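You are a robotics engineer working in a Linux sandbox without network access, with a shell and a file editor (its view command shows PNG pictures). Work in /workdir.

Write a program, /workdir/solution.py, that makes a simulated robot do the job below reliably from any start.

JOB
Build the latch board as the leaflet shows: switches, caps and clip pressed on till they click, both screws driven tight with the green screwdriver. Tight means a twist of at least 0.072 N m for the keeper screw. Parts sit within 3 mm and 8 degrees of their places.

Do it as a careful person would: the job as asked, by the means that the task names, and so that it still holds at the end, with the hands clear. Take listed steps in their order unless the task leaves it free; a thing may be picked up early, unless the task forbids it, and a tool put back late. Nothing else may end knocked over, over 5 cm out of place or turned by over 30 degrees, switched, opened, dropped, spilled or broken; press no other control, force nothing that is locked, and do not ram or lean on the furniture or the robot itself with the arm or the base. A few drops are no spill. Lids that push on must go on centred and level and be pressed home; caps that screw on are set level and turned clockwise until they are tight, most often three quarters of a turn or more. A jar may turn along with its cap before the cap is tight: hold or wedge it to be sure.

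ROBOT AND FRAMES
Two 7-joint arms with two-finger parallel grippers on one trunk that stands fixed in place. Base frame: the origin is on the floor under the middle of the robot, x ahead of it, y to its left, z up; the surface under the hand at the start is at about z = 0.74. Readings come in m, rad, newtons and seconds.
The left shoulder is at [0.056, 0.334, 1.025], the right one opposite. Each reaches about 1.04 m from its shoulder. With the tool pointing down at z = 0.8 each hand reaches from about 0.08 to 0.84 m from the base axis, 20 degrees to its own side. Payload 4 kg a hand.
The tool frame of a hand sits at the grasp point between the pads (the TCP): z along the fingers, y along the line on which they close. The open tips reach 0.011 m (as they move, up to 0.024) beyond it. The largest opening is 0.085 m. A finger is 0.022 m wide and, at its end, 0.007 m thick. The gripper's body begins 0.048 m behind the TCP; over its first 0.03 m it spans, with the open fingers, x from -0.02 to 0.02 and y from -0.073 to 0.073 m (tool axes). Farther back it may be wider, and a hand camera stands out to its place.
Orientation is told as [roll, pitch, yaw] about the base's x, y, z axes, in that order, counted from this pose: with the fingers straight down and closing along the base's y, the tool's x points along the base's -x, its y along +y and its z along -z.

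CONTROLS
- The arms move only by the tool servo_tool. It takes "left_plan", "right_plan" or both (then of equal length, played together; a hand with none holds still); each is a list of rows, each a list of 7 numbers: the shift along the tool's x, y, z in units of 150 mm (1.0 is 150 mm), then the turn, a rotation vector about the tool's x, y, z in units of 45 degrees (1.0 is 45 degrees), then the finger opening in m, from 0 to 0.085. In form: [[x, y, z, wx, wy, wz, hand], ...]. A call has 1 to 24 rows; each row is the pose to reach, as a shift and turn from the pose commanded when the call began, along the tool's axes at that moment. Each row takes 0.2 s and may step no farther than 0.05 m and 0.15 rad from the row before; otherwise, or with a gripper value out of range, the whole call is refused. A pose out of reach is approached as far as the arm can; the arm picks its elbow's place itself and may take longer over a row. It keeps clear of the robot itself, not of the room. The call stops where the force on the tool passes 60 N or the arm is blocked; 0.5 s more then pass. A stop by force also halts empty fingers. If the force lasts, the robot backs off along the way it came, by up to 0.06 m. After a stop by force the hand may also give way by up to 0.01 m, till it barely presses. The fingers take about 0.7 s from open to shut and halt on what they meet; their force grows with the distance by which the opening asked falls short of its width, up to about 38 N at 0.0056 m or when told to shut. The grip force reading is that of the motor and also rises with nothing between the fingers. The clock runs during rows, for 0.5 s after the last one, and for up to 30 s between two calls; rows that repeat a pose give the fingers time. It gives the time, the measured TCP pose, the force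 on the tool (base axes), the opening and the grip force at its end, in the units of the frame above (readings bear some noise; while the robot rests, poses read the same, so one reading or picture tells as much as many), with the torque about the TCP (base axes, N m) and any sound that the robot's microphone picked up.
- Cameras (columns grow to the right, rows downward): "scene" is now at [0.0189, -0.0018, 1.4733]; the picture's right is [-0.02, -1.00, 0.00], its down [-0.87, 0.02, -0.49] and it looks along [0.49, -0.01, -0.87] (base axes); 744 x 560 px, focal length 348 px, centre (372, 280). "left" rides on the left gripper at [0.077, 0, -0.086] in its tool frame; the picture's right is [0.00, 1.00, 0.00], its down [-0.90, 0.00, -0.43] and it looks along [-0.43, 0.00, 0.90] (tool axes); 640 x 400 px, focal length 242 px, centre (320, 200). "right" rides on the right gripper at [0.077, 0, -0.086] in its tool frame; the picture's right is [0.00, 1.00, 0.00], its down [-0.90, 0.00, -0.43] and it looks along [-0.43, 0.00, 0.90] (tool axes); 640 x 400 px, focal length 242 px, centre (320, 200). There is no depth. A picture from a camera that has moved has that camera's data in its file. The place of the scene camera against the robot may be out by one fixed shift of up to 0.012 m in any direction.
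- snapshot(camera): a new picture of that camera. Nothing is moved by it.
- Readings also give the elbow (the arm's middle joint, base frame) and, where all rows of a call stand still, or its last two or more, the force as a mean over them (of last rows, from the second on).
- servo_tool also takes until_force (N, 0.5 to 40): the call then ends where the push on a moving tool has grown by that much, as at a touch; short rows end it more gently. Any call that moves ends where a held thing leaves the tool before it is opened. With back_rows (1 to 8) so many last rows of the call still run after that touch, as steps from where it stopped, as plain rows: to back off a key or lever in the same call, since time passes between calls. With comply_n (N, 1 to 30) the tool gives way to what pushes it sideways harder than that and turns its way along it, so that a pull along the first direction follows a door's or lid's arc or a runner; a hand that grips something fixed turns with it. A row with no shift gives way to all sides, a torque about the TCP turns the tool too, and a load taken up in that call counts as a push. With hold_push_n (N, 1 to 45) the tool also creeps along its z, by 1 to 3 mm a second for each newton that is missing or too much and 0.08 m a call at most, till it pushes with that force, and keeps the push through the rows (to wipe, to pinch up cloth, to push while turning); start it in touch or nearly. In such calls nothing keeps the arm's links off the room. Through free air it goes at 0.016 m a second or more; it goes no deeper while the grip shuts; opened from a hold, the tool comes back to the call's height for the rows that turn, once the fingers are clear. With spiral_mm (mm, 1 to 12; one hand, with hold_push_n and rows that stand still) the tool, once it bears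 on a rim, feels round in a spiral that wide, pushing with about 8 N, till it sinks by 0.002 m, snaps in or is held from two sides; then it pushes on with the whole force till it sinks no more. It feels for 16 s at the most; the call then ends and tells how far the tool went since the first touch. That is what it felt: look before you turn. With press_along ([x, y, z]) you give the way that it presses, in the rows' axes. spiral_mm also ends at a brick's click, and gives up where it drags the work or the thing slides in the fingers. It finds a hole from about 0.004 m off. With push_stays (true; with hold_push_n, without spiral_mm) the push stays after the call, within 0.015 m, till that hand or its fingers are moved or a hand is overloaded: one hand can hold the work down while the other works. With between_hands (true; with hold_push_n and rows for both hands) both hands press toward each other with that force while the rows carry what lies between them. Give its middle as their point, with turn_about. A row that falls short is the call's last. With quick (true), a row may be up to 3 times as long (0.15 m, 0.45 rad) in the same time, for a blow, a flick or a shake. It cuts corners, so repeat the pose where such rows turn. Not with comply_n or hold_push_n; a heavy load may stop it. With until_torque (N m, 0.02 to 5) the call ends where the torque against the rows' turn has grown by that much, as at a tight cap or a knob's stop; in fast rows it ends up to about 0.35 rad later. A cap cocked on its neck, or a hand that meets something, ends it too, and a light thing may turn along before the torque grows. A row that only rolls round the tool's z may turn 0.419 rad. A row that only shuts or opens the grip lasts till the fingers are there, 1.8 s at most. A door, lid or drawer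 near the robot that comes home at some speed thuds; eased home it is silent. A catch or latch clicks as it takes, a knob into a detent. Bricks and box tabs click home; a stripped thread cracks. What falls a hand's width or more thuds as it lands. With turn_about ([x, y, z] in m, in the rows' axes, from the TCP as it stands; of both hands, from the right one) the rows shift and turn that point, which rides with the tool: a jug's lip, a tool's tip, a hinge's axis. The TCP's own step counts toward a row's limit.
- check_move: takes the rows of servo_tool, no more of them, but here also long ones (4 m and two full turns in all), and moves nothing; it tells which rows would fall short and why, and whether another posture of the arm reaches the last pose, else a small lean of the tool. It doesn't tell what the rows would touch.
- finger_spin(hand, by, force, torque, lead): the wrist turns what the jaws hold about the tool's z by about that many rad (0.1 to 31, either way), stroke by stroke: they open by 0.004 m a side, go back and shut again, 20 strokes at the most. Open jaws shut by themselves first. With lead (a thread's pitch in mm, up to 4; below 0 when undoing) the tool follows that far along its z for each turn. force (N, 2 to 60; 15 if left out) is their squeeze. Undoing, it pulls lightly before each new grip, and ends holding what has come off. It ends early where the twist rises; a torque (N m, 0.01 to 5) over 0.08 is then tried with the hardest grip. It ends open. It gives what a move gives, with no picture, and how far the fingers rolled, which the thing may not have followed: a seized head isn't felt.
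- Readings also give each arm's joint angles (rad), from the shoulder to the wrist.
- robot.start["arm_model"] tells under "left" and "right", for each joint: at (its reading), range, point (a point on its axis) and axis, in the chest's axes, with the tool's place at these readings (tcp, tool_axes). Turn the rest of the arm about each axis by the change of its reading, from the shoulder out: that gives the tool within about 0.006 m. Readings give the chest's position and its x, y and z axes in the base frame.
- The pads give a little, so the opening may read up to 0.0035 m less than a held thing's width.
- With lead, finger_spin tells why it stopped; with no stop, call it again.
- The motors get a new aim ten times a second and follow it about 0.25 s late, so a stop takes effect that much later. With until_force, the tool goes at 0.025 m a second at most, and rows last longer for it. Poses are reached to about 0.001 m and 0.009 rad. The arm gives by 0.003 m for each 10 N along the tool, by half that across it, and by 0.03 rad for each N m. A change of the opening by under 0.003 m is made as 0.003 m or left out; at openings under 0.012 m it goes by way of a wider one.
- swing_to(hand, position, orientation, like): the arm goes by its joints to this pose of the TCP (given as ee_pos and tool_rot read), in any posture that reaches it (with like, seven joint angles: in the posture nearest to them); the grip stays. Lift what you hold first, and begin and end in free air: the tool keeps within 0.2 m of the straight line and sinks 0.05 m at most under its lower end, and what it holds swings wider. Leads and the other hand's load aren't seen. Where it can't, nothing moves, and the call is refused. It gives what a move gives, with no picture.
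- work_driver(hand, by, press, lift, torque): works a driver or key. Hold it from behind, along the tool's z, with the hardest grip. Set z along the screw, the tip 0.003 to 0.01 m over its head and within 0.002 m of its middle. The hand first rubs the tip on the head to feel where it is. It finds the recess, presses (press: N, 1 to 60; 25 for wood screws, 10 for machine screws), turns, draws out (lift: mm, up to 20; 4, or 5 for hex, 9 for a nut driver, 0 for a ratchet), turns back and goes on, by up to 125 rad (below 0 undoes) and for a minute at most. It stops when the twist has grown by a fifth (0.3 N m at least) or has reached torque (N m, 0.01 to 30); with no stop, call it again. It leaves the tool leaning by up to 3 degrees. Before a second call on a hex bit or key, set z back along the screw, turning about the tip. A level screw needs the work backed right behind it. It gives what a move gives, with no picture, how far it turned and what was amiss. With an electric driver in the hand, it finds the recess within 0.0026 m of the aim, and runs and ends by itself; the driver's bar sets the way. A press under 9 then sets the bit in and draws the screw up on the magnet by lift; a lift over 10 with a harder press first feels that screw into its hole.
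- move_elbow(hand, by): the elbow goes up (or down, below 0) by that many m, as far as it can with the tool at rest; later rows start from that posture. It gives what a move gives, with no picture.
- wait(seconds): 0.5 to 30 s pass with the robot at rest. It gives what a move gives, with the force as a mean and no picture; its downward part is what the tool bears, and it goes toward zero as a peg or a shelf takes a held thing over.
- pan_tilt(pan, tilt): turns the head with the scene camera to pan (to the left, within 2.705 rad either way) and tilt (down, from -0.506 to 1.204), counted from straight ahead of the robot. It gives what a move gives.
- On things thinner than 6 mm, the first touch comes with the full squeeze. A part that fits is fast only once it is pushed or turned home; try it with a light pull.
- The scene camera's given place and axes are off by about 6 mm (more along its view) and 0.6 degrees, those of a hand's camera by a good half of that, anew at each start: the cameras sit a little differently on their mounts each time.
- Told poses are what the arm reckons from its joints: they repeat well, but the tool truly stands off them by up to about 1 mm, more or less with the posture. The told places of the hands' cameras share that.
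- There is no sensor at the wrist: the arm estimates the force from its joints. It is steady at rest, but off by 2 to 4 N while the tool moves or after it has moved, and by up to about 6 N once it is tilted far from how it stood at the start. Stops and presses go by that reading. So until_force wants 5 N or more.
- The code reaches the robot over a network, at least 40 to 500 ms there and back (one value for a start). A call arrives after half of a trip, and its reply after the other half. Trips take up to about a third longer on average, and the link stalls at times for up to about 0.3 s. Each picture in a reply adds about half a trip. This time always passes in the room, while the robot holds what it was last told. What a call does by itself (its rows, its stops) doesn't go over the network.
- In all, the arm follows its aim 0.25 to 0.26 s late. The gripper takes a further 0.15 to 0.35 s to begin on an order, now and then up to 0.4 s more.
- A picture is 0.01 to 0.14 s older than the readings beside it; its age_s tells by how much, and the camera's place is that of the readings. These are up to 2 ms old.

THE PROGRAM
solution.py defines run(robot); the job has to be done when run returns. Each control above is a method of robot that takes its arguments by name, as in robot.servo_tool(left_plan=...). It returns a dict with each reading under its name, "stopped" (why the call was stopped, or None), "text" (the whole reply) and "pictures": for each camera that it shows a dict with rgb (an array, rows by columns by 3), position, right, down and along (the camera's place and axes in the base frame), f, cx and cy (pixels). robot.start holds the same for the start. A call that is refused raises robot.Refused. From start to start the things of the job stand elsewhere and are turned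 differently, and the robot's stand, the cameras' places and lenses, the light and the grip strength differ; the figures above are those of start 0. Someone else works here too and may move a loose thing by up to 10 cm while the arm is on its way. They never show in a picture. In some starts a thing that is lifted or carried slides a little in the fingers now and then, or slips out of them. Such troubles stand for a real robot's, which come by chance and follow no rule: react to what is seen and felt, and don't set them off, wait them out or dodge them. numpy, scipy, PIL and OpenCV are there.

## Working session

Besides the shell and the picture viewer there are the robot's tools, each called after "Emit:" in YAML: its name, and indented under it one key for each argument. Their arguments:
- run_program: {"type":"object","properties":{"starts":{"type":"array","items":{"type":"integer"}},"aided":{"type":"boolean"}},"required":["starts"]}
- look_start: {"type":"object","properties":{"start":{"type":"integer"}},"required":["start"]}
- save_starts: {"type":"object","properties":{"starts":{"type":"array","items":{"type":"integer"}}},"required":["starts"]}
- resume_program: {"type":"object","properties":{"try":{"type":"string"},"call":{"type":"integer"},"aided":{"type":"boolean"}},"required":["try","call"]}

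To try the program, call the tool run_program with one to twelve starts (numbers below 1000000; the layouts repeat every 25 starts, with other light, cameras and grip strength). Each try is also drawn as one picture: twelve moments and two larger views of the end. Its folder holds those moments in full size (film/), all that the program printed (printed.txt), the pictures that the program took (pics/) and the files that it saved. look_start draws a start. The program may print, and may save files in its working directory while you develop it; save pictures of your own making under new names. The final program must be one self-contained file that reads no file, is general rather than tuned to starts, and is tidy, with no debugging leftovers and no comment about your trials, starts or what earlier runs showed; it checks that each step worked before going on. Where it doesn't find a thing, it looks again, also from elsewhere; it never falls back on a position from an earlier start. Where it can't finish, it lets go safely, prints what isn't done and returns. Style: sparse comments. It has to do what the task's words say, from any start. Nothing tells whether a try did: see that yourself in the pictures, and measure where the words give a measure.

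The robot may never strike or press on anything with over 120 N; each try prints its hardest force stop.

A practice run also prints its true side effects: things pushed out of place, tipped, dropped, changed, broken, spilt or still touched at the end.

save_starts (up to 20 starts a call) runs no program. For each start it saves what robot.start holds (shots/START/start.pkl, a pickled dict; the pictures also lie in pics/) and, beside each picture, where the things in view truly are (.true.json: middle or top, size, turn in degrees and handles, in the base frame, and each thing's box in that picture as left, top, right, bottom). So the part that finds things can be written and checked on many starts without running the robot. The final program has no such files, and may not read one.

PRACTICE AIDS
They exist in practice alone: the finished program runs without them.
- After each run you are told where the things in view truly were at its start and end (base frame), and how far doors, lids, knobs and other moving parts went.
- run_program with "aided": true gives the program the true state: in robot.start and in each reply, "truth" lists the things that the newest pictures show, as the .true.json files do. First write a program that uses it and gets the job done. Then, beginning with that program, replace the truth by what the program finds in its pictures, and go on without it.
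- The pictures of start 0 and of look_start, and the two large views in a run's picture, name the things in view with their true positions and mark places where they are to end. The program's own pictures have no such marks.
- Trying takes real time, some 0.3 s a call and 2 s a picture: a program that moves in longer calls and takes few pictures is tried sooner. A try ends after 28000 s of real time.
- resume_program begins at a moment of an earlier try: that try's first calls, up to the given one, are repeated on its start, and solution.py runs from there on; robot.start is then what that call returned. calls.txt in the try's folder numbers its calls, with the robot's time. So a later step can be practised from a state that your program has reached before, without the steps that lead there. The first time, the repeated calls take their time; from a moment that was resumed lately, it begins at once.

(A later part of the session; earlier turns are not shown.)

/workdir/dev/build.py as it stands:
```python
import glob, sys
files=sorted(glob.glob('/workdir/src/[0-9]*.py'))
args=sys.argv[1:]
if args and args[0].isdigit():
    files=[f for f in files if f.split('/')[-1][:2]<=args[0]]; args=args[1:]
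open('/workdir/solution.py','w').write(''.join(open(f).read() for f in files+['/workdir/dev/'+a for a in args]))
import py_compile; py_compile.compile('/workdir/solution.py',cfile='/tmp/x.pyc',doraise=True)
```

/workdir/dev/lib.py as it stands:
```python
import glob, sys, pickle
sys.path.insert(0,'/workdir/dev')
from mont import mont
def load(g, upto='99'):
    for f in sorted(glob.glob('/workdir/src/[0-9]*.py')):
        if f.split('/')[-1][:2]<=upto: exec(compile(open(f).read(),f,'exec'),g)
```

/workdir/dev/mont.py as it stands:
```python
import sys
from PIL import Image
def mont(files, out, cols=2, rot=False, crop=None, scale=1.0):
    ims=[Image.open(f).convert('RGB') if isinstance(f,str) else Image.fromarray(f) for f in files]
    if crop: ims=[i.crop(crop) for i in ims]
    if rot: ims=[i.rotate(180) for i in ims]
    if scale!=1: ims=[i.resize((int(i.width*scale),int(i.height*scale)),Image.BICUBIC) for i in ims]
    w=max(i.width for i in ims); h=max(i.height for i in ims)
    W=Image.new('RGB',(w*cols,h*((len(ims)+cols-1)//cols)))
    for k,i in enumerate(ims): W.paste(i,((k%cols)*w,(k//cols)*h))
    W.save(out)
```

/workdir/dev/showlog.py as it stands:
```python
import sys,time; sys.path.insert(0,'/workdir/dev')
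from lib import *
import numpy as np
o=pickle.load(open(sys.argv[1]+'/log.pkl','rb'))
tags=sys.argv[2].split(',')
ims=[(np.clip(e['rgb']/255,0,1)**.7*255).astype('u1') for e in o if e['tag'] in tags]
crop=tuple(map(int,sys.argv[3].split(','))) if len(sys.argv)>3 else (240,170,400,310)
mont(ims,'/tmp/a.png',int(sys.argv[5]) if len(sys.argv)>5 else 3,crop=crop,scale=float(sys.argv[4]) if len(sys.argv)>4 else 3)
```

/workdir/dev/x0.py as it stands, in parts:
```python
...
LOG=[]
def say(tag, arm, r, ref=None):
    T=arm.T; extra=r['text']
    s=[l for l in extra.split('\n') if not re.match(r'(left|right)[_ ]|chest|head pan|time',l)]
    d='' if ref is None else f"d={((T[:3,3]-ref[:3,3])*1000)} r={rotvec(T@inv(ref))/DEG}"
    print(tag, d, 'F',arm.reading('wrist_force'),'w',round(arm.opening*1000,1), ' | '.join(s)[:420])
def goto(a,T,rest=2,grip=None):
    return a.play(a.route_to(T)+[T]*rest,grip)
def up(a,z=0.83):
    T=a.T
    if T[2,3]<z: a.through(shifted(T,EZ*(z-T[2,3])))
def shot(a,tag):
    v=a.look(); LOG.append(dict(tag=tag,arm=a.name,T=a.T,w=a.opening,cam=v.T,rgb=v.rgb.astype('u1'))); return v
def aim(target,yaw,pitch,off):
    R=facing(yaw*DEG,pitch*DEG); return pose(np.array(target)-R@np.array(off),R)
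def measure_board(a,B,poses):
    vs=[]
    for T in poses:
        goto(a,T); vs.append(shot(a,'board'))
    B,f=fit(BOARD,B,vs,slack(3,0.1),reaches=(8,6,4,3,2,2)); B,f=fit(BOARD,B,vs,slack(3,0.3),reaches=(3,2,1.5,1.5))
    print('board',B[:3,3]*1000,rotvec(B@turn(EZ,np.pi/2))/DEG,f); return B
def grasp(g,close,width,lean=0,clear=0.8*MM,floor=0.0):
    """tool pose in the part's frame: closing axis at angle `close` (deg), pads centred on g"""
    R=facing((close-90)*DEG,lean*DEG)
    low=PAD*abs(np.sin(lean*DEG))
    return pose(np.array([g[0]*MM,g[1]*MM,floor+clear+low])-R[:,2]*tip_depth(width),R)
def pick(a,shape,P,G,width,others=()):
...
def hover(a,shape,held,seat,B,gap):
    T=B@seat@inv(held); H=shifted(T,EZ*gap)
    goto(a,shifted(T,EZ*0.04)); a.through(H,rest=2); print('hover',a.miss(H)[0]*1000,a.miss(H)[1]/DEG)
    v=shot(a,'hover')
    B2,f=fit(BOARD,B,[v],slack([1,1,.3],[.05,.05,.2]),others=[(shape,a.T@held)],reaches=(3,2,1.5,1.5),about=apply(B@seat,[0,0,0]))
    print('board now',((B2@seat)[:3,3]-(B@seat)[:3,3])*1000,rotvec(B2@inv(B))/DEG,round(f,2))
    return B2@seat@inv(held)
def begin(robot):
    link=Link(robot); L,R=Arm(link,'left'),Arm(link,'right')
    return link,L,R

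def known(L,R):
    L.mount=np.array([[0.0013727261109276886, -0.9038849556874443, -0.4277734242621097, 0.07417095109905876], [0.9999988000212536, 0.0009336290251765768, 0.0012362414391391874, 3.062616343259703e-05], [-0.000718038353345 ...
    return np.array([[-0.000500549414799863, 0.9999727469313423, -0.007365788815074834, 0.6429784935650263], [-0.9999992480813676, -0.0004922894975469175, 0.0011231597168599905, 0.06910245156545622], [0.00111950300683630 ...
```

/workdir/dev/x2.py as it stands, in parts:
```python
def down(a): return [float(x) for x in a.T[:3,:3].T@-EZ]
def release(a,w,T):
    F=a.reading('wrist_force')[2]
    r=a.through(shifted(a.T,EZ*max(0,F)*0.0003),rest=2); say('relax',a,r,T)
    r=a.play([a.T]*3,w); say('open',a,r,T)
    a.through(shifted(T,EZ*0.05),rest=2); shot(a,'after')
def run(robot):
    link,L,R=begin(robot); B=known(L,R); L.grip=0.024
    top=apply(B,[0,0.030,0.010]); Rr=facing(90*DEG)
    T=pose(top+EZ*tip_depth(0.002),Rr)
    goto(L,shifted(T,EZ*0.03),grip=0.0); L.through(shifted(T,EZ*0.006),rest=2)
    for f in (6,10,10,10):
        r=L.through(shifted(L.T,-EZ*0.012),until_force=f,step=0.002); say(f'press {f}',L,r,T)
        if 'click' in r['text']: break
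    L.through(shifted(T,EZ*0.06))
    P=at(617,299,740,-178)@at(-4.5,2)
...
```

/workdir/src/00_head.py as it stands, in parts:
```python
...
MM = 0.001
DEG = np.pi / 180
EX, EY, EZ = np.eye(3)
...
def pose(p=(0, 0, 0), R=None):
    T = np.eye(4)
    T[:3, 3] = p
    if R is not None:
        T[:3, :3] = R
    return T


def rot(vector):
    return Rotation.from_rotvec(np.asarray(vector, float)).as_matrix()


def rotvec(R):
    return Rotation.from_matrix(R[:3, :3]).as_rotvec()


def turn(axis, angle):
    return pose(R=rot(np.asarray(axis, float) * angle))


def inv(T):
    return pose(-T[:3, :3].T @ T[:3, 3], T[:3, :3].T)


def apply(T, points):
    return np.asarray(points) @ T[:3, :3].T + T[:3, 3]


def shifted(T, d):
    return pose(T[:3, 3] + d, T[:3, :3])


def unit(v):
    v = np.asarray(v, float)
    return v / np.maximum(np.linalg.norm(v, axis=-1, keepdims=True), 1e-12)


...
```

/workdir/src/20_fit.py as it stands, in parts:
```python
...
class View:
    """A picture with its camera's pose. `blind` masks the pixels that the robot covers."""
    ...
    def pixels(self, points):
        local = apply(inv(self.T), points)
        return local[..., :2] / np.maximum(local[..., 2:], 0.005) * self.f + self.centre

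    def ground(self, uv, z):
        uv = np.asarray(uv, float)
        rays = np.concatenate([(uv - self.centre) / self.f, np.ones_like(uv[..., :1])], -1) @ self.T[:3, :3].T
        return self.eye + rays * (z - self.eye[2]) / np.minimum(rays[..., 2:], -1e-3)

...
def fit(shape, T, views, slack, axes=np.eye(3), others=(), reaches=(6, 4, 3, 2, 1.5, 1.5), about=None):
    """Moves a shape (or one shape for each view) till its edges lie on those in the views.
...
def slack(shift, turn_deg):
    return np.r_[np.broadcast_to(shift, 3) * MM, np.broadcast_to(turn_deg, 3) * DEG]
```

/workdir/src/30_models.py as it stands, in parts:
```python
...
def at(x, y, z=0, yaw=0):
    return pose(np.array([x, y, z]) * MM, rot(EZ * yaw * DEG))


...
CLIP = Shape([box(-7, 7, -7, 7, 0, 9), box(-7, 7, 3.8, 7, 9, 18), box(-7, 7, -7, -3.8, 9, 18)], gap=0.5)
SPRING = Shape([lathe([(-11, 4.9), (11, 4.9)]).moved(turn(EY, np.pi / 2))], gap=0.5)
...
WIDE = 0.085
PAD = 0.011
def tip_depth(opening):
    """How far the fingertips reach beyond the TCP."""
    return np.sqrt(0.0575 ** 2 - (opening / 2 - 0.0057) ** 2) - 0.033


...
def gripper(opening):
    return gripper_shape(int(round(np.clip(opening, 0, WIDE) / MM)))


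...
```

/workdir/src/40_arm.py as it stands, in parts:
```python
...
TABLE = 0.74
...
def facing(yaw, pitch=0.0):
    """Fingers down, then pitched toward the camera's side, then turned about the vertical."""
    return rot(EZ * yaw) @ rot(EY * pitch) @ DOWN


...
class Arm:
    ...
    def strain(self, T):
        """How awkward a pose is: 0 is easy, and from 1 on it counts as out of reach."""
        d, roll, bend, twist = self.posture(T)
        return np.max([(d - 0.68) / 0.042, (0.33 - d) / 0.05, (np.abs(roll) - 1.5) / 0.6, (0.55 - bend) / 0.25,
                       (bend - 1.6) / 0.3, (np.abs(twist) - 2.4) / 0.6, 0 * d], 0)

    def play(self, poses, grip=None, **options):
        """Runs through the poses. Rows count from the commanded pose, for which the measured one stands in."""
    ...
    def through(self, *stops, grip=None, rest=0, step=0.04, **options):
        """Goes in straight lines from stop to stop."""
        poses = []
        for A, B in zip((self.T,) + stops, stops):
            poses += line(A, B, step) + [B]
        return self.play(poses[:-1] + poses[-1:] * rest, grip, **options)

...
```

View /tmp/a.png

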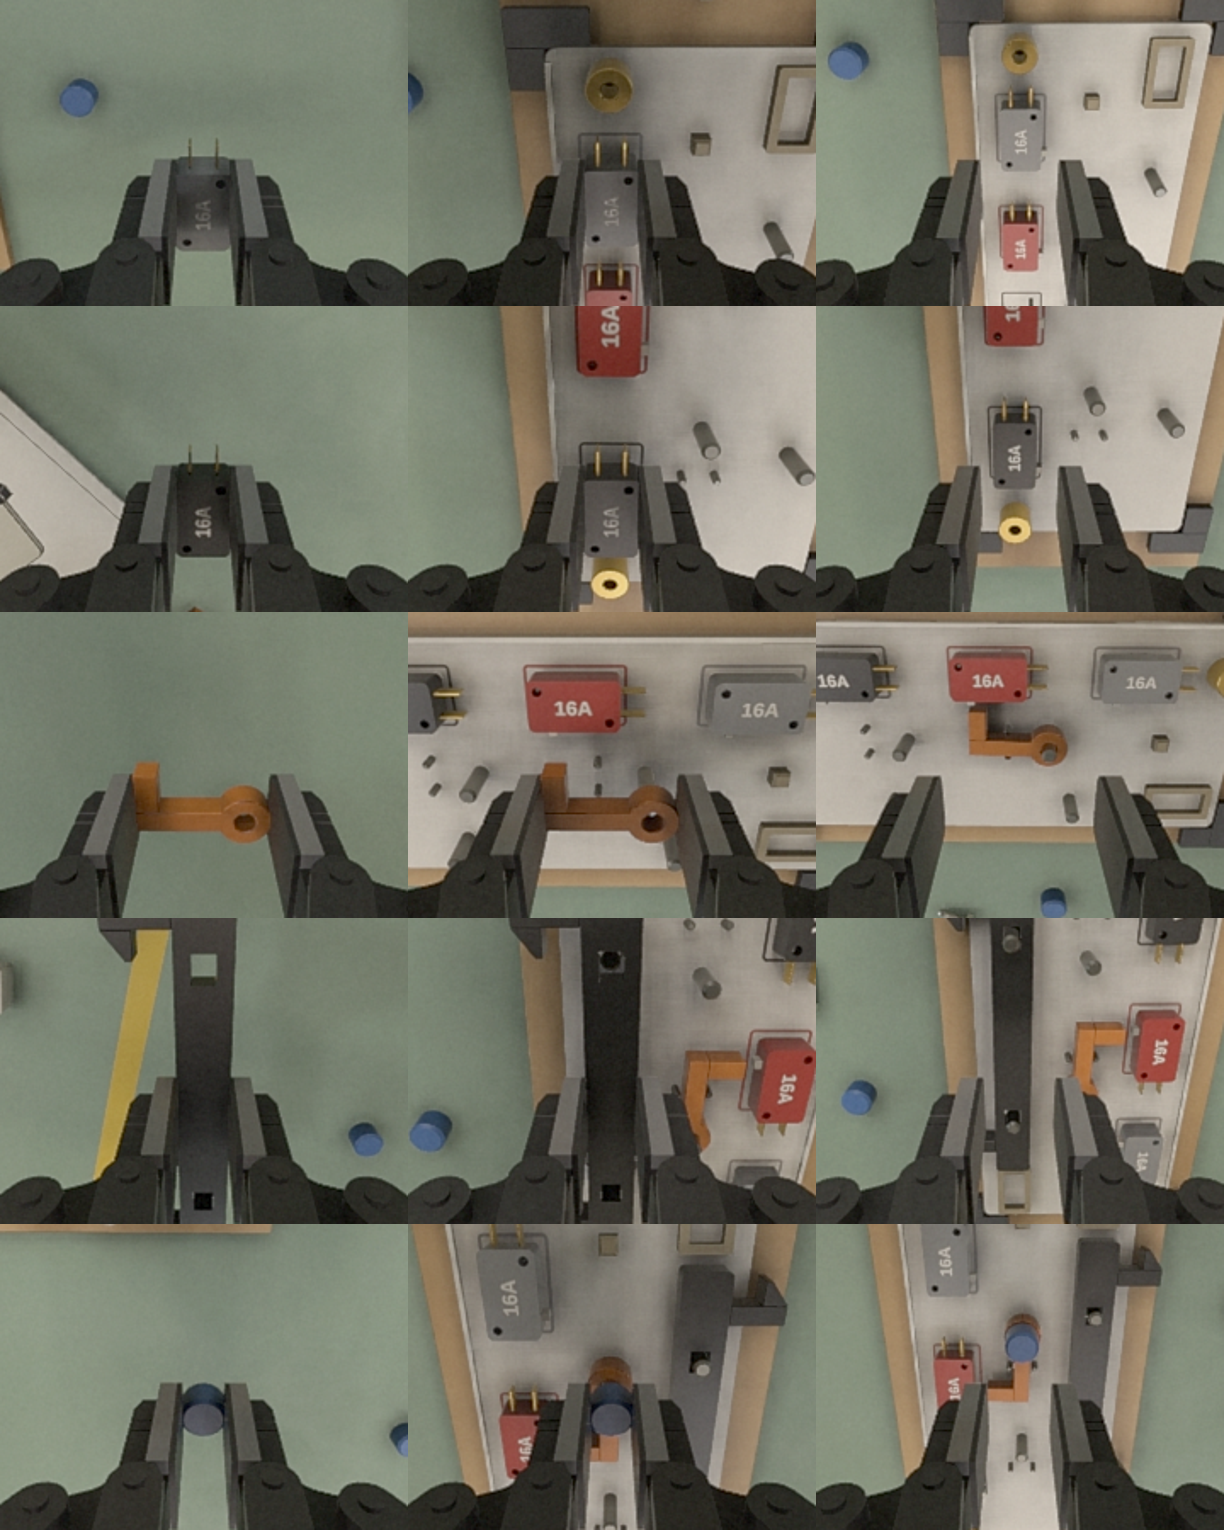

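```bash
cd /workdir; tail -2 runs/006_start0/calls.txt; python - <<'E'
s=open('/workdir/dev/x0.py').read()
s=s.replace("""    print(tag, d, 'F'""","""    s=[re.sub(r'; the commanded pose.*','',l).replace('the force on the tool changed by as much as was asked','FORCE') for l in s]
    print(tag, d, 'F'""")
s+='''
def down(a): return [float(x) for x in a.T[:3,:3].T@-EZ]
def release(a,w,T,lift=0.05):
    r=a.play([a.T]*3,w); say('open',a,r,T)
    a.through(shifted(a.T,EZ*lift),rest=2); shot(a,'after')
def tap(a,top,yaw,forces,pitch=0):
    Rr=facing(yaw*DEG,pitch*DEG); T=pose(top+EZ*PAD*abs(np.sin(pitch*DEG))-Rr[:,2]*tip_depth(0.0),Rr); up(a)
    goto(a,shifted(T,EZ*0.03),grip=0.0); a.through(shifted(T,EZ*0.005),rest=2)
    for f in forces:
        if f>0: r=a.through(shifted(T,-EZ*0.02),until_force=f,step=0.002)
        else: r=a.play([a.T]*10,hold_push_n=-f,press_along=down(a))
        say(f'press {f}',a,r,T)
        if 'heard' in r['text']: break
    a.through(shifted(T,EZ*0.06))
'''
open('/workdir/dev/x0.py','w').write(s)
E
cat > dev/x3.py <<'E'
def cornergrasp(g,close,lean,width,back,clear=0.8*MM):
    R=facing((close-90)*DEG,lean*DEG); x=R[:,0]*(1 if R[2,0]>0 else -1); h=unit(x*[1,1,0])
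    corner=np.array([g[0]*MM,g[1]*MM,clear])-h*back
    return pose(corner+x*PAD-R[:,2]*tip_depth(width),R)
def run(robot):
    link,L,R=begin(robot); B=known(L,R); L.grip=0.02; R.grip=WIDE
    B=shifted(B,np.array([-1.5,.5,0])*MM)
    tap(L,apply(B,[0,0.030,0.010]),90,(15,20,25,30,35,40,-45))
    tap(L,apply(B,[-0.058,0.030,0.010]),90,(40,-45))
    tap(L,apply(B,[0.058,0.030,0.010]),90,(-15,-20,-25,-30,-35,-40,-45))
    up(L); goto(L,pose([0.40,0.42,0.92],facing(90*DEG)))
    B=measure_board(R,B,[aim([0.645,0.02,0.75],y,p,[0.02,0,0.06]) for y,p in ((0,-10),(-90,10),(-180,12))]); print(repr(B.tolist()))
    P=at(716,-169,744.9,4)
    G=grasp((0,0),90,0.0098,lean=15,clear=0.8*MM,floor=-0.0049)
    for G in [cornergrasp((0,0),c,l,0.0098,0.008) for c in (90,-90) for l in (15,-15)]:
        G=shifted(G,-EZ*0.0049); s=[max(R.strain(P@G),R.strain(B@at(84,-30,4.9,k)@G)) for k in (0,180)]; print(s)
        if min(s)<0.6: k=(0,180)[int(np.argmin(s))]; break
    held=pick(R,SPRING,P,G,0.0098)
    T=hover(R,SPRING,held,at(84,-30,4.9,k),B,0.010)
    r=R.through(shifted(T,EZ*0.0035),until_force=6,step=0.002,rest=1); say('touch',R,r,T)
    release(R,0.016,T)
    # clip
    LIE=turn(EY,np.pi/2); P=at(753,-236,747,153)@LIE@at(0,0,-9)
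    up(R); best=None
    goto(R,aim([0.753,-0.236,0.745],-90,0,[0.03,0,0.04]),grip=0.05); v=shot(R,'clip')
    for a in range(0,360,15):
      for k in (0,90):
        T,f=fit(CLIP,at(753,-236,747,a)@LIE@at(0,0,-9,k),[v],slack([3,3,.2],[.01,.01,5]),reaches=(6,4,3,2))
        if best is None or f>best[0]: best=f,a,k,T
    print(best); P=best[3]; ax=P[:3,2]; flat=pose([*apply(P,[0,0,.009])[:2],TABLE],rot(EZ*np.arctan2(ax[1],ax[0])))
    print('axis',ax)
    cands=[]
    for c in (90,-90):
        G=inv(P)@flat@cornergrasp((0,0),c,0,0.014,0.011)
        for l in (-25,-12,0,12,25):
            G=inv(P)@flat@cornergrasp((0,0),c,l+1e-3,0.014,min(.011*np.cos(l*DEG),.004/abs(np.tan(l*DEG+1e-5))))
            for yaw in range(0,360,30):
                Q=at(480,-200,740,yaw)@inv(flat)@P
                up2=[inv(P)@flat@cornergrasp((0,0),c2,l2,0.014,-0.003) for c2 in (90,-90) for l2 in (57,-57)]
                up2=[g for g in up2 if g[2,2]<0 and (P@g)[2,0]>0]
                cands.append((max(R.strain(P@G),R.strain(Q@G),R.strain(Q@up2[0]))+abs(l)*.005,G,Q,up2[0]))
    s,G,Q,G2=min(cands,key=lambda c:c[0]); print('relay',s,len(up2))
    held=pick(R,CLIP,P,G,0.014); T=Q@inv(held)
    goto(R,shifted(T,EZ*0.04)); r=R.through(shifted(T,EZ*0.004),shifted(T,-EZ*0.001),until_force=6,rest=1); say('set',R,r,T); release(R,0.026,T,0.08)
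    held=pick(R,CLIP,Q,G2,0.014)
    U=min([at(480,-200,740,y) for y in range(0,360,15)],key=lambda U:R.strain(U@inv(held))+.1*np.linalg.norm(rotvec(inv(R.T)@U@inv(held)))); T=U@inv(held)
    low=apply(T,gripper(0.014).corners)[:,2].min()-TABLE; print('lowest',low*1000,R.strain(T))
    goto(R,shifted(T,EZ*0.06)); R.through(shifted(T,EZ*0.006),rest=1); r=R.through(shifted(T,-EZ*0.001),until_force=6,rest=1); say('set',R,r,T); shot(R,'clip')
    r=R.through(shifted(R.T,EZ*0.002),grip=0.026,rest=3); R.through(shifted(T,EZ*0.08))
    cands=[]
    for c in (90,-90,0,180):
        for l in (-22,-15,15,22):
            G=cornergrasp((0,0),c,l,0.014,0.008,clear=0.006)
            for k in (0,180): cands.append((max(R.strain(U@G),R.strain(B@at(72,0,0,k)@G))+abs(l)*.005+(c in(0,180))*.1,G,k))
    s,G,k=min(cands,key=lambda c:c[0]); print('clip',s,k)
    held=pick(R,CLIP,U,G,0.014)
    T=hover(R,CLIP,held,at(72,0,0,k),B,0.009)
    r=R.through(shifted(T,-EZ*0.002),until_force=6,step=0.002,rest=1); say('touch',R,r,T)
    if R.T[2,3]-T[2,3]>0.003: r=R.play([R.T]*3,hold_push_n=9,spiral_mm=2,press_along=down(R)); say('spiral',R,r,T)
    for f in (15,25,35):
        r=R.through(shifted(R.T,-EZ*0.02),until_force=f,step=0.002); say(f'push {f}',R,r,T)
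        if 'heard' in r['text']: break
    release(R,0.022,T)
    pickle.dump(LOG,open('log.pkl','wb'))
E
python dev/build.py 40 x0.py x3.py
```

```text
200 373.9 s servo_tool
201 374.2 s snapshot
```

Emit:
resume_program:
  try: "runs/006_start0"
  call: 201
  aided: true

```text
start 0: the program ran to its end; ended at 551 s after 94 calls; force stops 1, the hardest at 60 N; side effects: none; picture: runs/007_start0/film.png
truly, at the start (base frame, m): cam lever middle [0.417, 0.224, 0.744], turned -12.0 degrees; cam lever middle [0.852, 0.365, 0.744], turned 9.0 degrees; latch slide middle [0.542, 0.4, 0.744], turned -166.0 degrees; return spring middle [0.716, -0.169, 0.745], turned 4.0 degrees; keeper bar middle [0.787, -0.095, 0.744], turned 89.0 degrees; black microswitch middle [0.759, 0.267, 0.745], turned -128.0 degrees; red microswitch middle [0.682, 0.264, 0.745], turned 154.0 degrees; grey microswitch middle [0.617, 0.299, 0.745], turned -178.0 degrees; push cap middle [0.745, -0.017, 0.745], turned 166.0 degrees; push cap middle [0.608, 0.245, 0.745], turned 118.0 degrees; push cap middle [0.541, 0.039, 0.745], turned 137.0 degrees; push cap middle [0.508, 0.3, 0.745], turned 147.0 degrees; wire clip middle [0.753, -0.236, 0.747], turned 153.0 degrees; keeper screw middle [0.472, 0.086, 0.743], turned 158.0 degrees; keeper screw middle [0.528, 0.093, 0.743], turned 16.0 degrees; screw rest middle [0.605, -0.145, 0.749], turned -90.0 degrees
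truly, at the end (base frame, m): cam lever middle [0.4, 0.228, 0.744], turned -15.0 degrees; cam lever middle [0.852, 0.365, 0.744], turned 9.0 degrees; latch slide middle [0.539, 0.41, 0.744], turned -166.0 degrees; return spring middle [0.613, -0.013, 0.755], turned -90.0 degrees; keeper bar middle [0.787, -0.095, 0.744], turned 89.0 degrees; black microswitch middle [0.679, 0.117, 0.755], turned -92.0 degrees; red microswitch middle [0.671, 0.066, 0.755], turned -90.0 degrees; grey microswitch middle [0.671, 0.008, 0.755], turned -90.0 degrees; push cap middle [0.745, -0.017, 0.745], turned 166.0 degrees; push cap middle [0.643, 0.046, 0.765], turned 116.0 degrees; push cap middle [0.541, 0.039, 0.745], turned 137.0 degrees; push cap middle [0.508, 0.3, 0.745], turned 147.0 degrees; wire clip middle [0.643, -0.002, 0.759], turned -90.0 degrees; keeper screw middle [0.472, 0.086, 0.743], turned 158.0 degrees; keeper screw middle [0.528, 0.093, 0.743], turned 16.0 degrees; latch board middle [0.645, 0.07, 0.756], turned -90.0 degrees
 60 N
shut d=[ 0.25 -0.27 -0.45] r=[ 0.04  0.2  -0.05] F [-0.1  0.1 -2.6] w 14.0 stops so far: 1, the hardest at 60 N
held [-0.21 -0.16 -0.34] [ 0.05 -0.46 -0.12] 0.72 before [-0.18 -0.15 -0.55]
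set d=[ 0.5   0.05 -0.14] r=[ 0.01  0.04 -0.09] F [ 0.4 -0.3 -1.4] w 14.0 stops so far: 1, the hardest at 60 N | stopped in row 4 (right hand): FORCE
open d=[ 0.5   0.05 -0.14] r=[ 0.01  0.04 -0.09] F [ 0.3 -0.2 -1.7] w 26.4 stops so far: 1, the hardest at 60 N
part [ 475.83 -192.14  746.47] [ 46.63  80.96 -46.64] 0.56
down d=[-0.83 -0.09 -0.07] r=[ 0.12 -0.08  0.05] F [ 0.7 -0.6 -4.3] w 30.4 hardest press of base, trunk or arm so far: 49 N | stops so far: 2, the hardest at 60 N
shut d=[-0.73 -0.09  0.13] r=[ 0.12 -0.08  0.05] F [ 0.7 -0.6 -4.1] w 14.0 hardest press of base, trunk or arm so far: 49 N | stops so far: 2, the hardest at 60 N
held [ 0.03 -0.11 -0.11] [-0.01 -0.28 -0.33] 0.61 before [-0.3   0.66 -0.17]
lowest -6.043753648271699 0.0
set d=[0.35 0.2  5.06] r=[-0.08 -0.07  0.14] F [-0.5 -1.5 -2.1] w 14.0 hardest press of base, trunk or arm so far: 49 N | stops so far: 2, the hardest at 60 N | stopped in row 2 (right hand): FORCE
clip 0.075 180
part [ 481.21 -200.51  738.91] [  0.   -0.  -60.3] 0.54
down d=[-0.27 -0.12 -0.31] r=[0.24 0.02 0.23] F [-1.1  0.5 -2.4] w 30.0 hardest press of base, trunk or arm so far: 49 N | stops so far: 2, the hardest at 60 N
shut d=[-0.17 -0.32 -0.01] r=[-0.11 -0.06  0.2 ] F [-0.7 -0.3 -4.1] w 14.0 hardest press of base, trunk or arm so far: 49 N | stops so far: 2, the hardest at 60 N
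held [-0.15 -0.13  0.09] [0.04 0.25 0.01] 0.67 before [ 0.25  0.29 -0.07]
hover 1.1956357326690878 0.31672057353137856
board now [-0.01  0.34  0.05] [ 0.05  0.02 -0.01] 0.58
touch d=[0.21 0.05 0.28] r=[ 0.21 -0.07 -0.01] F [-1.3  0.8 -1.8] w 14.0 hardest press of base, trunk or arm so far: 49 N | stops so far: 2, the hardest at 60 N | stopped in row 7 (right hand): FORCE
push 15 d=[1.41 0.65 0.28] r=[ 0.16 -0.07 -0.01] F [-0.5 -1.3 -1.8] w 14.0 hardest press of base, trunk or arm so far: 49 N | stops so far: 2, the hardest at 60 N | stopped in row 8 (right hand): FORCE
push 25 d=[ 0.81  0.85 -0.82] r=[ 0.16 -0.07 -0.01] F [-0.9 -0.2  0.9] w 14.0 heard: snap | hardest press of base, trunk or arm so far: 49 N | stops so far: 2, the hardest at 60 N | stopped in row 11 (right hand): FORCE
open d=[-0.09  0.65 -1.62] r=[ 0.16 -0.07 -0.01] F [-0.3 -1.  -2.9] w 22.0 hardest press of base, trunk or arm so far: 49 N | stops so far: 2, the hardest at 60 N
```

```bash
cd /workdir; cat runs/007_start0/printed.txt | cut -c1-250; python dev/showlog.py runs/007_start0 held,hover,after,clip 200,130,440,310 1.4 4
```

```text
press 15 d=[ 0.2  -0.4   0.51] r=[0.11 0.   0.3 ] F [0.2 1.7 0.1] w 0.0 stopped in row 9 (left hand): FORCE
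press 20 d=[ 0.2  -0.4   0.51] r=[-0.   -0.11 -0.1 ] F [-0.9  1.5  1.3] w 0.0 stopped in row 9 (left hand): FORCE
press 25 d=[ 0.6  -0.4   0.51] r=[-0.   -0.23 -0.1 ] F [-0.4  1.6  0.9] w 0.0 stopped in row 11 (left hand): FORCE
press 30 d=[ 0.6  -0.5   0.01] r=[-0.17 -0.29 -0.1 ] F [-10.4   5.2  28.1] w 0.0 
press 35 d=[ 0.6   0.   -0.59] r=[-0.11 -0.    0.18] F [-2.   0.9  3.4] w 0.0 heard: snap | stops so far: 1, the hardest at 60 N | stopped in row 11 (left hand): the force on the tool passed its limit at 60 N (the readings are from after the stop)
press 40 d=[ 2.57 -1.6  -0.83] r=[-0.12 -0.57 -0.1 ] F [-8.   2.9 24.8] w 0.0 stops so far: 1, the hardest at 60 N
press -45 d=[ 2.47 -1.6  -1.13] r=[-0.29 -0.92 -0.22] F [-17.1   6.8  44.9] w 0.0 stops so far: 1, the hardest at 60 N
press -15 d=[ 2.13 -0.2   0.44] r=[-0.11 -0.4   0.01] F [-4.5  2.7 14.7] w 0.0 stops so far: 1, the hardest at 60 N
press -20 d=[ 2.23 -0.3   0.34] r=[-0.11 -0.4   0.01] F [-6.9  4.  20.1] w 0.0 stops so far: 1, the hardest at 60 N
press -25 d=[ 2.33 -0.5   0.24] r=[-0.11 -0.4  -0.1 ] F [-9.3  5.3 25.3] w 0.0 stops so far: 1, the hardest at 60 N
press -30 d=[ 2.03 -0.6  -0.86] r=[-0.   -0.52 -0.1 ] F [-11.1   5.9  29.8] w 0.0 heard: snap | stops so far: 1, the hardest at 60 N
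board [642.86  70.36 749.34] [-0.16 -0.26 -0.23] 0.5399379598972963
[[-0.004037933782459542, 0.9999816836013057, -0.004508608728422761, 0.6428630840569602], [-0.9999878447393463, -0.004025119744388857, 0.0028475927729431825, 0.07036218913472334], [0.002829392925286137, 0.004520052316165036, 0.9999857817302871, 0.7493
[np.float64(1.9272293572627548), np.float64(1.9272293572627548)]
[np.float64(0.2130075570902723), np.float64(0.2130075570902723)]
part [ 715.19 -168.1   745.03] [ 0.   -0.    4.91] 0.37
down d=[-0.18  0.32  0.57] r=[ 0.17  0.   -0.34] F [-1.5 -0.4 -2.5] w 26.0 stops so far: 1, the hardest at 60 N
shut d=[-0.18  0.72  0.57] r=[-0.22 -0.03 -0.39] F [-1.2 -0.1 -2.1] w 9.6 stops so far: 1, the hardest at 60 N
held [-0.56  0.24  0.57] [-0.32  0.03 -0.5 ] 0.39 before [ 0.03 -0.62  0.58]
hover 0.8483277520256698 0.2849794344599717
board now [0.06 0.46 0.14] [ 0.01 -0.01  0.14] 0.5
touch d=[0.36 0.57 3.33] r=[ 0.16 -0.13 -0.27] F [-0.6 -0.6 -4.1] w 9.6 stops so far: 1, the hardest at 60 N
open d=[0.46 0.57 3.63] r=[ 0.16 -0.19 -0.25] F [-0.6 -0.7 -4.1] w 16.4 stops so far: 1, the hardest at 60 N
(0.5516527589747627, 150, 0, array([[ 0.  , -0.45, -0.89,  0.76],
       [-0.  , -0.89,  0.45, -0.24],
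       [-1.  ,  0.  , -0.  ,  0.75],
       [ 0.  ,  0.  ,  0.  ,  1.  ]]))
axis [-0.89  0.45 -0.  ]
relay 0.17807334246602075 1
part [ 761.04 -239.42  746.67] [-111.4    28.15  111.41] 0.55
down d=[ 0.35 -0.37 -0.65] r=[ 0.04  0.2  -0.05] F [-0.2  0.2 -2.7] w 30.4 stops so far: 1, the hardest at 60 N
shut d=[ 0.25 -0.27 -0.45] r=[ 0.04  0.2  -0.05] F [-0.1  0.1 -2.6] w 14.0 stops so far: 1, the hardest at 60 N
held [-0.21 -0.16 -0.34] [ 0.05 -0.46 -0.12] 0.72 before [-0.18 -0.15 -0.55]
set d=[ 0.5   0.05 -0.14] r=[ 0.01  0.04 -0.09] F [ 0.4 -0.3 -1.4] w 14.0 stops so far: 1, the hardest at 60 N | stopped in row 4 (right hand): FORCE
open d=[ 0.5   0.05 -0.14] r=[ 0.01  0.04 -0.09] F [ 0.3 -0.2 -1.7] w 26.4 stops so far: 1, the hardest at 60 N
part [ 475.83 -192.14  746.47] [ 46.63  80.96 -46.64] 0.56
down d=[-0.83 -0.09 -0.07] r=[ 0.12 -0.08  0.05] F [ 0.7 -0.6 -4.3] w 30.4 hardest press of base, trunk or arm so far: 49 N | stops so far: 2, the hardest at 60 N
shut d=[-0.73 -0.09  0.13] r=[ 0.12 -0.08  0.05] F [ 0.7 -0.6 -4.1] w 14.0 hardest press of base, trunk or arm so far: 49 N | stops so far: 2, the hardest at 60 N
held [ 0.03 -0.11 -0.11] [-0.01 -0.28 -0.33] 0.61 before [-0.3   0.66 -0.17]
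lowest -6.043753648271699 0.0
set d=[0.35 0.2  5.06] r=[-0.08 -0.07  0.14] F [-0.5 -1.5 -2.1] w 14.0 hardest press of base, trunk or arm so far: 49 N | stops so far: 2, the hardest at 60 N | stopped in row 2 (right hand): FORCE
clip 0.075 180
part [ 481.21 -200.51  738.91] [  0.   -0.  -60.3] 0.54
down d=[-0.27 -0.12 -0.31] r=[0.24 0.02 0.23] F [-1.1  0.5 -2.4] w 30.0 hardest press of base, trunk or arm so far: 49 N | stops so far: 2, the hardest at 60 N
shut d=[-0.17 -0.32 -0.01] r=[-0.11 -0.06  0.2 ] F [-0.7 -0.3 -4.1] w 14.0 hardest press of base, trunk or arm so far: 49 N | stops so far: 2, the hardest at 60 N
held [-0.15 -0.13  0.09] [0.04 0.25 0.01] 0.67 before [ 0.25  0.29 -0.07]
hover 1.1956357326690878 0.31672057353137856
board now [-0.01  0.34  0.05] [ 0.05  0.02 -0.01] 0.58
touch d=[0.21 0.05 0.28] r=[ 0.21 -0.07 -0.01] F [-1.3  0.8 -1.8] w 14.0 hardest press of base, trunk or arm so far: 49 N | stops so far: 2, the hardest at 60 N | stopped in row 7 (right hand): FORCE
push 15 d=[1.41 0.65 0.28] r=[ 0.16 -0.07 -0.01] F [-0.5 -1.3 -1.8] w 14.0 hardest press of base, trunk or arm so far: 49 N | stops so far: 2, the hardest at 60 N | stopped in row 8 (right hand): FORCE
push 25 d=[ 0.81  0.85 -0.82] r=[ 0.16 -0.07 -0.01] F [-0.9 -0.2  0.9] w 14.0 heard: snap | hardest press of base, trunk or arm so far: 49 N | stops so far: 2, the hardest at 60 N | stopped in row 11 (right hand): FORCE
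open d=[-0.09  0.65 -1.62] r=[ 0.16 -0.07 -0.01] F [-0.3 -1.  -2.9] w 22.0 hardest press of base, trunk or arm so far: 49 N | stops so far: 2, the hardest at 60 N
```

```bash
cd /workdir/dev; cat > /tmp/m.py <<'E'
import sys,time,json,glob; sys.path.insert(0,'/workdir/dev')
from dimfit import *
load(globals(),'40')
from collections import defaultdict
D=defaultdict(list); ims=[]
for i in range(12):
    s=pickle.load(open(f'/workdir/shots/{i}/start.pkl','rb'))
    for cam in ('left','right'):
        v=View(s['pictures'][cam]); f=glob.glob(f'/workdir/shots/{i}/pics/*{cam}*.true.json')[0]
        L=np.log(v.rgb+3); ch=np.dstack([L[...,0]-L[...,1],L[...,2]-L[...,1],L.mean(2)])
        uv=np.stack(np.meshgrid(np.arange(640),np.arange(400)),-1); g=v.ground(uv,0.74)
        m=(g[...,0]>0.3)&(g[...,0]<0.85)&(abs(g[...,1])<0.5)&(uv[...,1]<235)
        mat=np.median(ch[m],0); sd=np.median(abs(ch[m]-mat),0)*1.48
        print(i,cam,mat.round(2),sd.round(3),np.exp(mat[2]).round(),end=' | ' if cam=='left' else '\n')
        for t in json.load(open(f))['things']:
            if 'centre' not in t: continue
            p=v.pixels(np.array(t['centre']))
            if not(5<p[0]<635 and 5<p[1]<235): continue
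            r=3 if t['size'][0]<0.03 else 5
            u0,v0=np.rint(p).astype(int); patch=(ch[v0-r:v0+r+1,u0-r:u0+r+1]-mat).reshape(-1,3)
            d=np.linalg.norm(patch*[1,1,.4],axis=1); D[t['name']].append(np.median(patch[d>=np.percentile(d,55)],0))
        if cam=='left': ims.append(v.rgb[:240].astype('u1'))
for k,a in D.items():
    a=np.array(a); print(f'{k:20s}',len(a),np.percentile(a,10,0).round(2),np.median(a,0).round(2),np.percentile(a,90,0).round(2))
mont(ims,'/tmp/a.png',3,scale=0.8)
E
python /tmp/m.py
```

```text
0 left [-0.11 -0.2   4.68] [0.016 0.015 0.095] 108.0 | 0 right [-0.09 -0.2   4.82] [0.018 0.019 0.149] 124.0
1 left [-0.11 -0.2   4.67] [0.019 0.023 0.171] 107.0 | 1 right [-0.17 -0.17  4.66] [0.014 0.017 0.122] 105.0
2 left [-0.1  -0.2   4.64] [0.011 0.015 0.101] 104.0 | 2 right [-0.12 -0.19  4.48] [0.017 0.025 0.166] 88.0
3 left [-0.13 -0.22  4.63] [0.018 0.022 0.134] 102.0 | 3 right [-0.16 -0.2   4.58] [0.013 0.028 0.176] 98.0
4 left [-0.17 -0.15  4.63] [0.014 0.018 0.115] 103.0 | 4 right [-0.16 -0.15  4.51] [0.019 0.023 0.094] 91.0
5 left [-0.1  -0.24  4.53] [0.017 0.017 0.125] 93.0 | 5 right [-0.12 -0.21  4.61] [0.02  0.023 0.176] 100.0
6 left [-0.12 -0.22  4.44] [0.013 0.016 0.089] 85.0 | 6 right [-0.13 -0.18  4.7 ] [0.012 0.018 0.099] 110.0
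7 left [-0.13 -0.23  4.62] [0.019 0.018 0.14 ] 101.0 | 7 right [-0.07 -0.28  4.5 ] [0.015 0.02  0.141] 90.0
8 left [-0.18 -0.08  4.68] [0.018 0.022 0.145] 107.0 | 8 right [-0.16 -0.12  4.68] [0.02  0.028 0.176] 107.0
9 left [-0.14 -0.16  4.49] [0.014 0.02  0.133] 89.0 | 9 right [-0.14 -0.15  4.71] [0.013 0.023 0.133] 111.0
10 left [-0.14 -0.2   4.46] [0.022 0.022 0.136] 86.0 | 10 right [-0.1  -0.23  4.54] [0.016 0.019 0.127] 94.0
11 left [-0.17 -0.15  4.59] [0.011 0.018 0.169] 99.0 | 11 right [-0.15 -0.16  4.55] [0.016 0.024 0.166] 94.0
cam lever            26 [ 0.59 -0.59 -0.55] [ 0.63 -0.41 -0.12] [ 0.68 -0.34  0.02]
latch slide          19 [ 0.04  0.01 -1.01] [ 0.15  0.08 -0.59] [ 0.18  0.13 -0.2 ]
red microswitch      19 [ 0.86 -0.09 -1.03] [ 0.98  0.02 -0.34] [ 1.07  0.07 -0.17]
grey microswitch     11 [ 0.14  0.06 -0.61] [0.16 0.13 0.07] [0.16 0.14 0.23]
push cap             56 [-0.23  0.35 -0.7 ] [-0.17  0.53 -0.23] [-0.08  0.57 -0.04]
keeper screw         28 [ 0.03 -0.03 -0.55] [ 0.07 -0.   -0.3 ] [0.12 0.07 0.02]
screw rest           10 [ 0.38 -0.29 -0.23] [ 0.39 -0.27 -0.14] [ 0.4  -0.24 -0.01]
return spring        10 [ 0.03 -0.03 -0.53] [ 0.08  0.01 -0.39] [ 0.13  0.07 -0.08]
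green screwdriver    19 [-0.33 -0.37 -0.9 ] [-0.24 -0.28 -0.57] [-0.07 -0.11 -0.31]
wire clip            14 [-0.83 -0.59 -1.5 ] [-0.62 -0.41 -1.06] [-0.39 -0.31 -0.51]
two keycap           3 [0.16 0.1  0.55] [0.17 0.11 0.56] [0.17 0.11 0.57]
keeper bar           1 [ 0.34 -0.84 -0.16] [ 0.34 -0.84 -0.16] [ 0.34 -0.84 -0.16]
black microswitch    8 [ 0.15 -0.11 -1.16] [ 0.17  0.07 -0.87] [ 0.18  0.13 -0.34]
```

View /tmp/a.png

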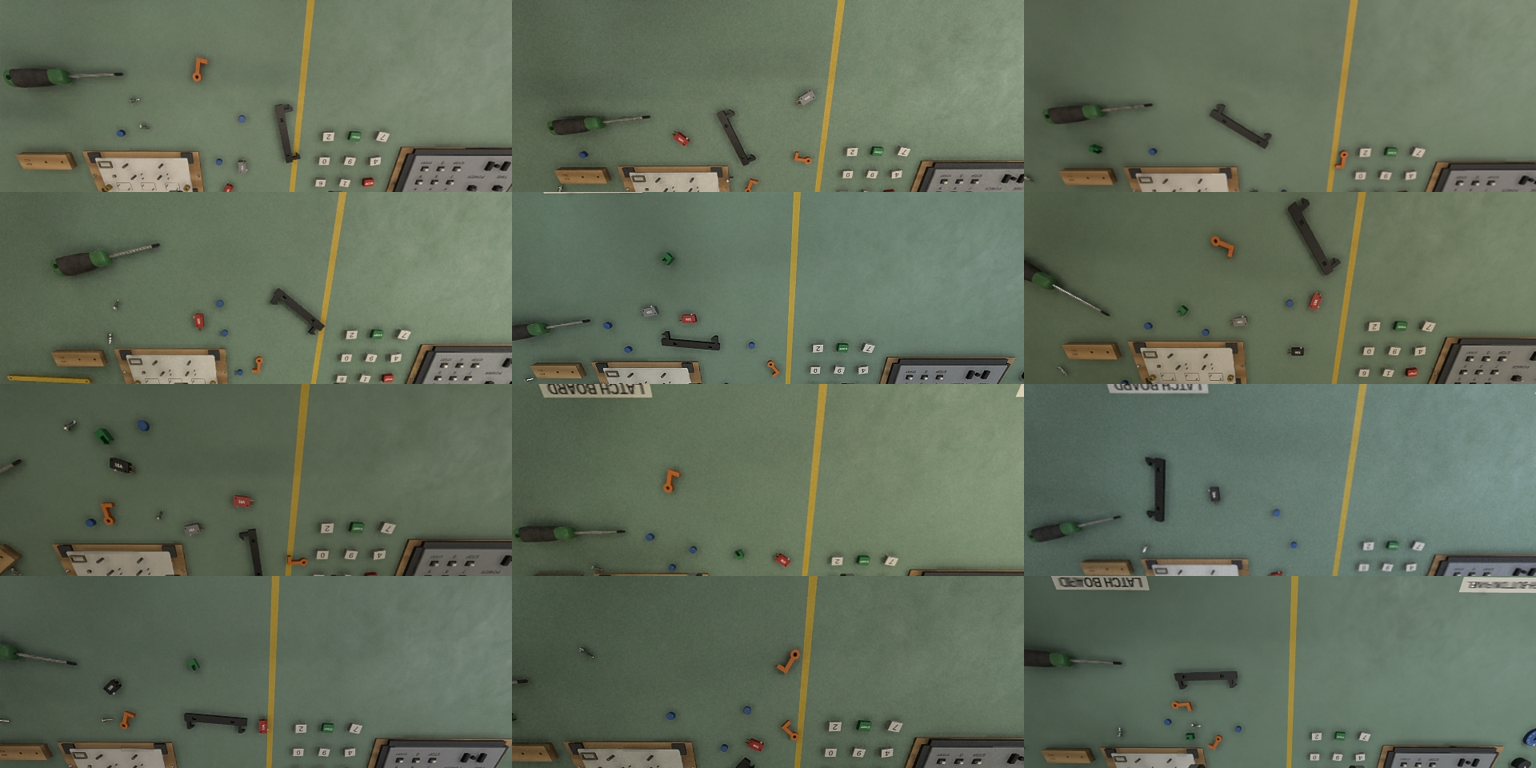

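```bash
cd /workdir/dev; cat > /tmp/m.py <<'E'
import json,glob
from collections import defaultdict
for i in range(12):
    T={}
    for f in glob.glob(f'/workdir/shots/{i}/pics/*.true.json'):
        for t in json.load(open(f))['things']:
            if 'centre' in t: T[(t['name'],tuple(t['centre']))]=t
    print(i,[(k[0][:12],k[1],t['yaw'],t['tilt']) for k,t in T.items() if any(w in k[0] for w in('keeper screw','clip','driver','latch board','leaflet','rest'))])
E
python /tmp/m.py; cat > /tmp/m.py <<'E'
import sys; sys.path.insert(0,'/workdir/dev')
from lib import *
ims=[]
for i in (0,1,3,7,8,10):
    s=pickle.load(open(f'/workdir/shots/{i}/start.pkl','rb')); ims.append(s['pictures']['scene']['rgb'][:380,:,:3])
mont(ims,'/tmp/a.png',2)
E
python /tmp/m.py
```

```text
0 [('wire clip', (0.753, -0.236, 0.747), 153.0, 90), ('keeper screw', (0.472, 0.086, 0.743), 158.0, 81), ('keeper screw', (0.528, 0.093, 0.743), 16.0, 81), ('screw rest', (0.605, -0.145, 0.749), -90.0, 0)]
1 [('wire clip', (0.734, 0.085, 0.747), -88.0, 90), ('keeper screw', (0.717, -0.385, 0.743), -101.0, 81), ('keeper screw', (0.618, 0.003, 0.747), 83.0, 58), ('green screwd', (0.476, -0.252, 0.755), 96.0, 0)]
2 [('wire clip', (0.538, -0.102, 0.747), 63.0, 90), ('keeper screw', (0.617, -0.296, 0.744), 28.0, 81), ('screw rest', (0.605, -0.145, 0.749), -90.0, 0), ('green screwd', (0.454, -0.054, 0.755), 96.0, 0)]
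3 [('wire clip', (0.72, -0.26, 0.747), -73.0, 90), ('keeper screw', (0.48, -0.024, 0.743), -150.0, 81), ('green screwd', (0.389, -0.006, 0.755), 102.0, 0), ('screw rest', (0.605, -0.145, 0.749), -90.0, 0)]
4 [('wire clip', (0.358, 0.128, 0.747), -47.0, 90), ('keeper screw', (0.783, -0.077, 0.743), 1.0, 81), ('keeper screw', (0.634, -0.289, 0.743), 160.0, 81), ('green screwd', (0.494, -0.171, 0.755), 99.0, 0)]
5 [('wire clip', (0.513, 0.03, 0.747), -46.0, 90), ('keeper screw', (0.722, -0.082, 0.743), 44.0, 81), ('green screwd', (0.463, -0.209, 0.755), 54.0, 0), ('screw rest', (0.605, -0.195, 0.749), -90.0, 0)]
6 [('wire clip', (0.394, 0.01, 0.747), 29.0, 90), ('keeper screw', (0.378, -0.039, 0.743), -179.0, 81), ('keeper screw', (0.521, 0.069, 0.744), 144.0, 81)]
7 [('wire clip', (0.581, 0.225, 0.747), -156.0, 90), ('keeper screw', (0.726, -0.186, 0.744), -180.0, 81), ('keeper screw', (0.62, -0.097, 0.743), -53.0, 81), ('green screwd', (0.53, -0.106, 0.755), 91.0, 0)]
8 [('wire clip', (0.728, -0.231, 0.747), 134.0, 90), ('keeper screw', (0.556, -0.142, 0.743), 19.0, 81), ('green screwd', (0.497, -0.269, 0.755), 102.0, 0), ('screw rest', (0.605, -0.245, 0.749), -90.0, 0)]
9 [('wire clip', (0.418, 0.173, 0.747), 24.0, 90), ('keeper screw', (0.532, -0.252, 0.743), 22.0, 81), ('keeper screw', (0.529, -0.028, 0.743), 154.0, 81), ('green screwd', (0.398, -0.147, 0.755), 80.0, 0)]
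10 [('wire clip', (0.531, -0.243, 0.747), 91.0, 90), ('keeper screw', (0.786, -0.108, 0.743), -37.0, 81), ('keeper screw', (0.417, -0.047, 0.743), 104.0, 81), ('green screwd', (0.473, -0.268, 0.755), 97.0, 0)]
11 [('wire clip', (0.549, -0.024, 0.747), -90.0, 90), ('keeper screw', (0.521, -0.006, 0.743), 17.0, 81), ('keeper screw', (0.579, -0.459, 0.744), 164.0, 81), ('green screwd', (0.376, -0.236, 0.755), 87.0, 0)]
```

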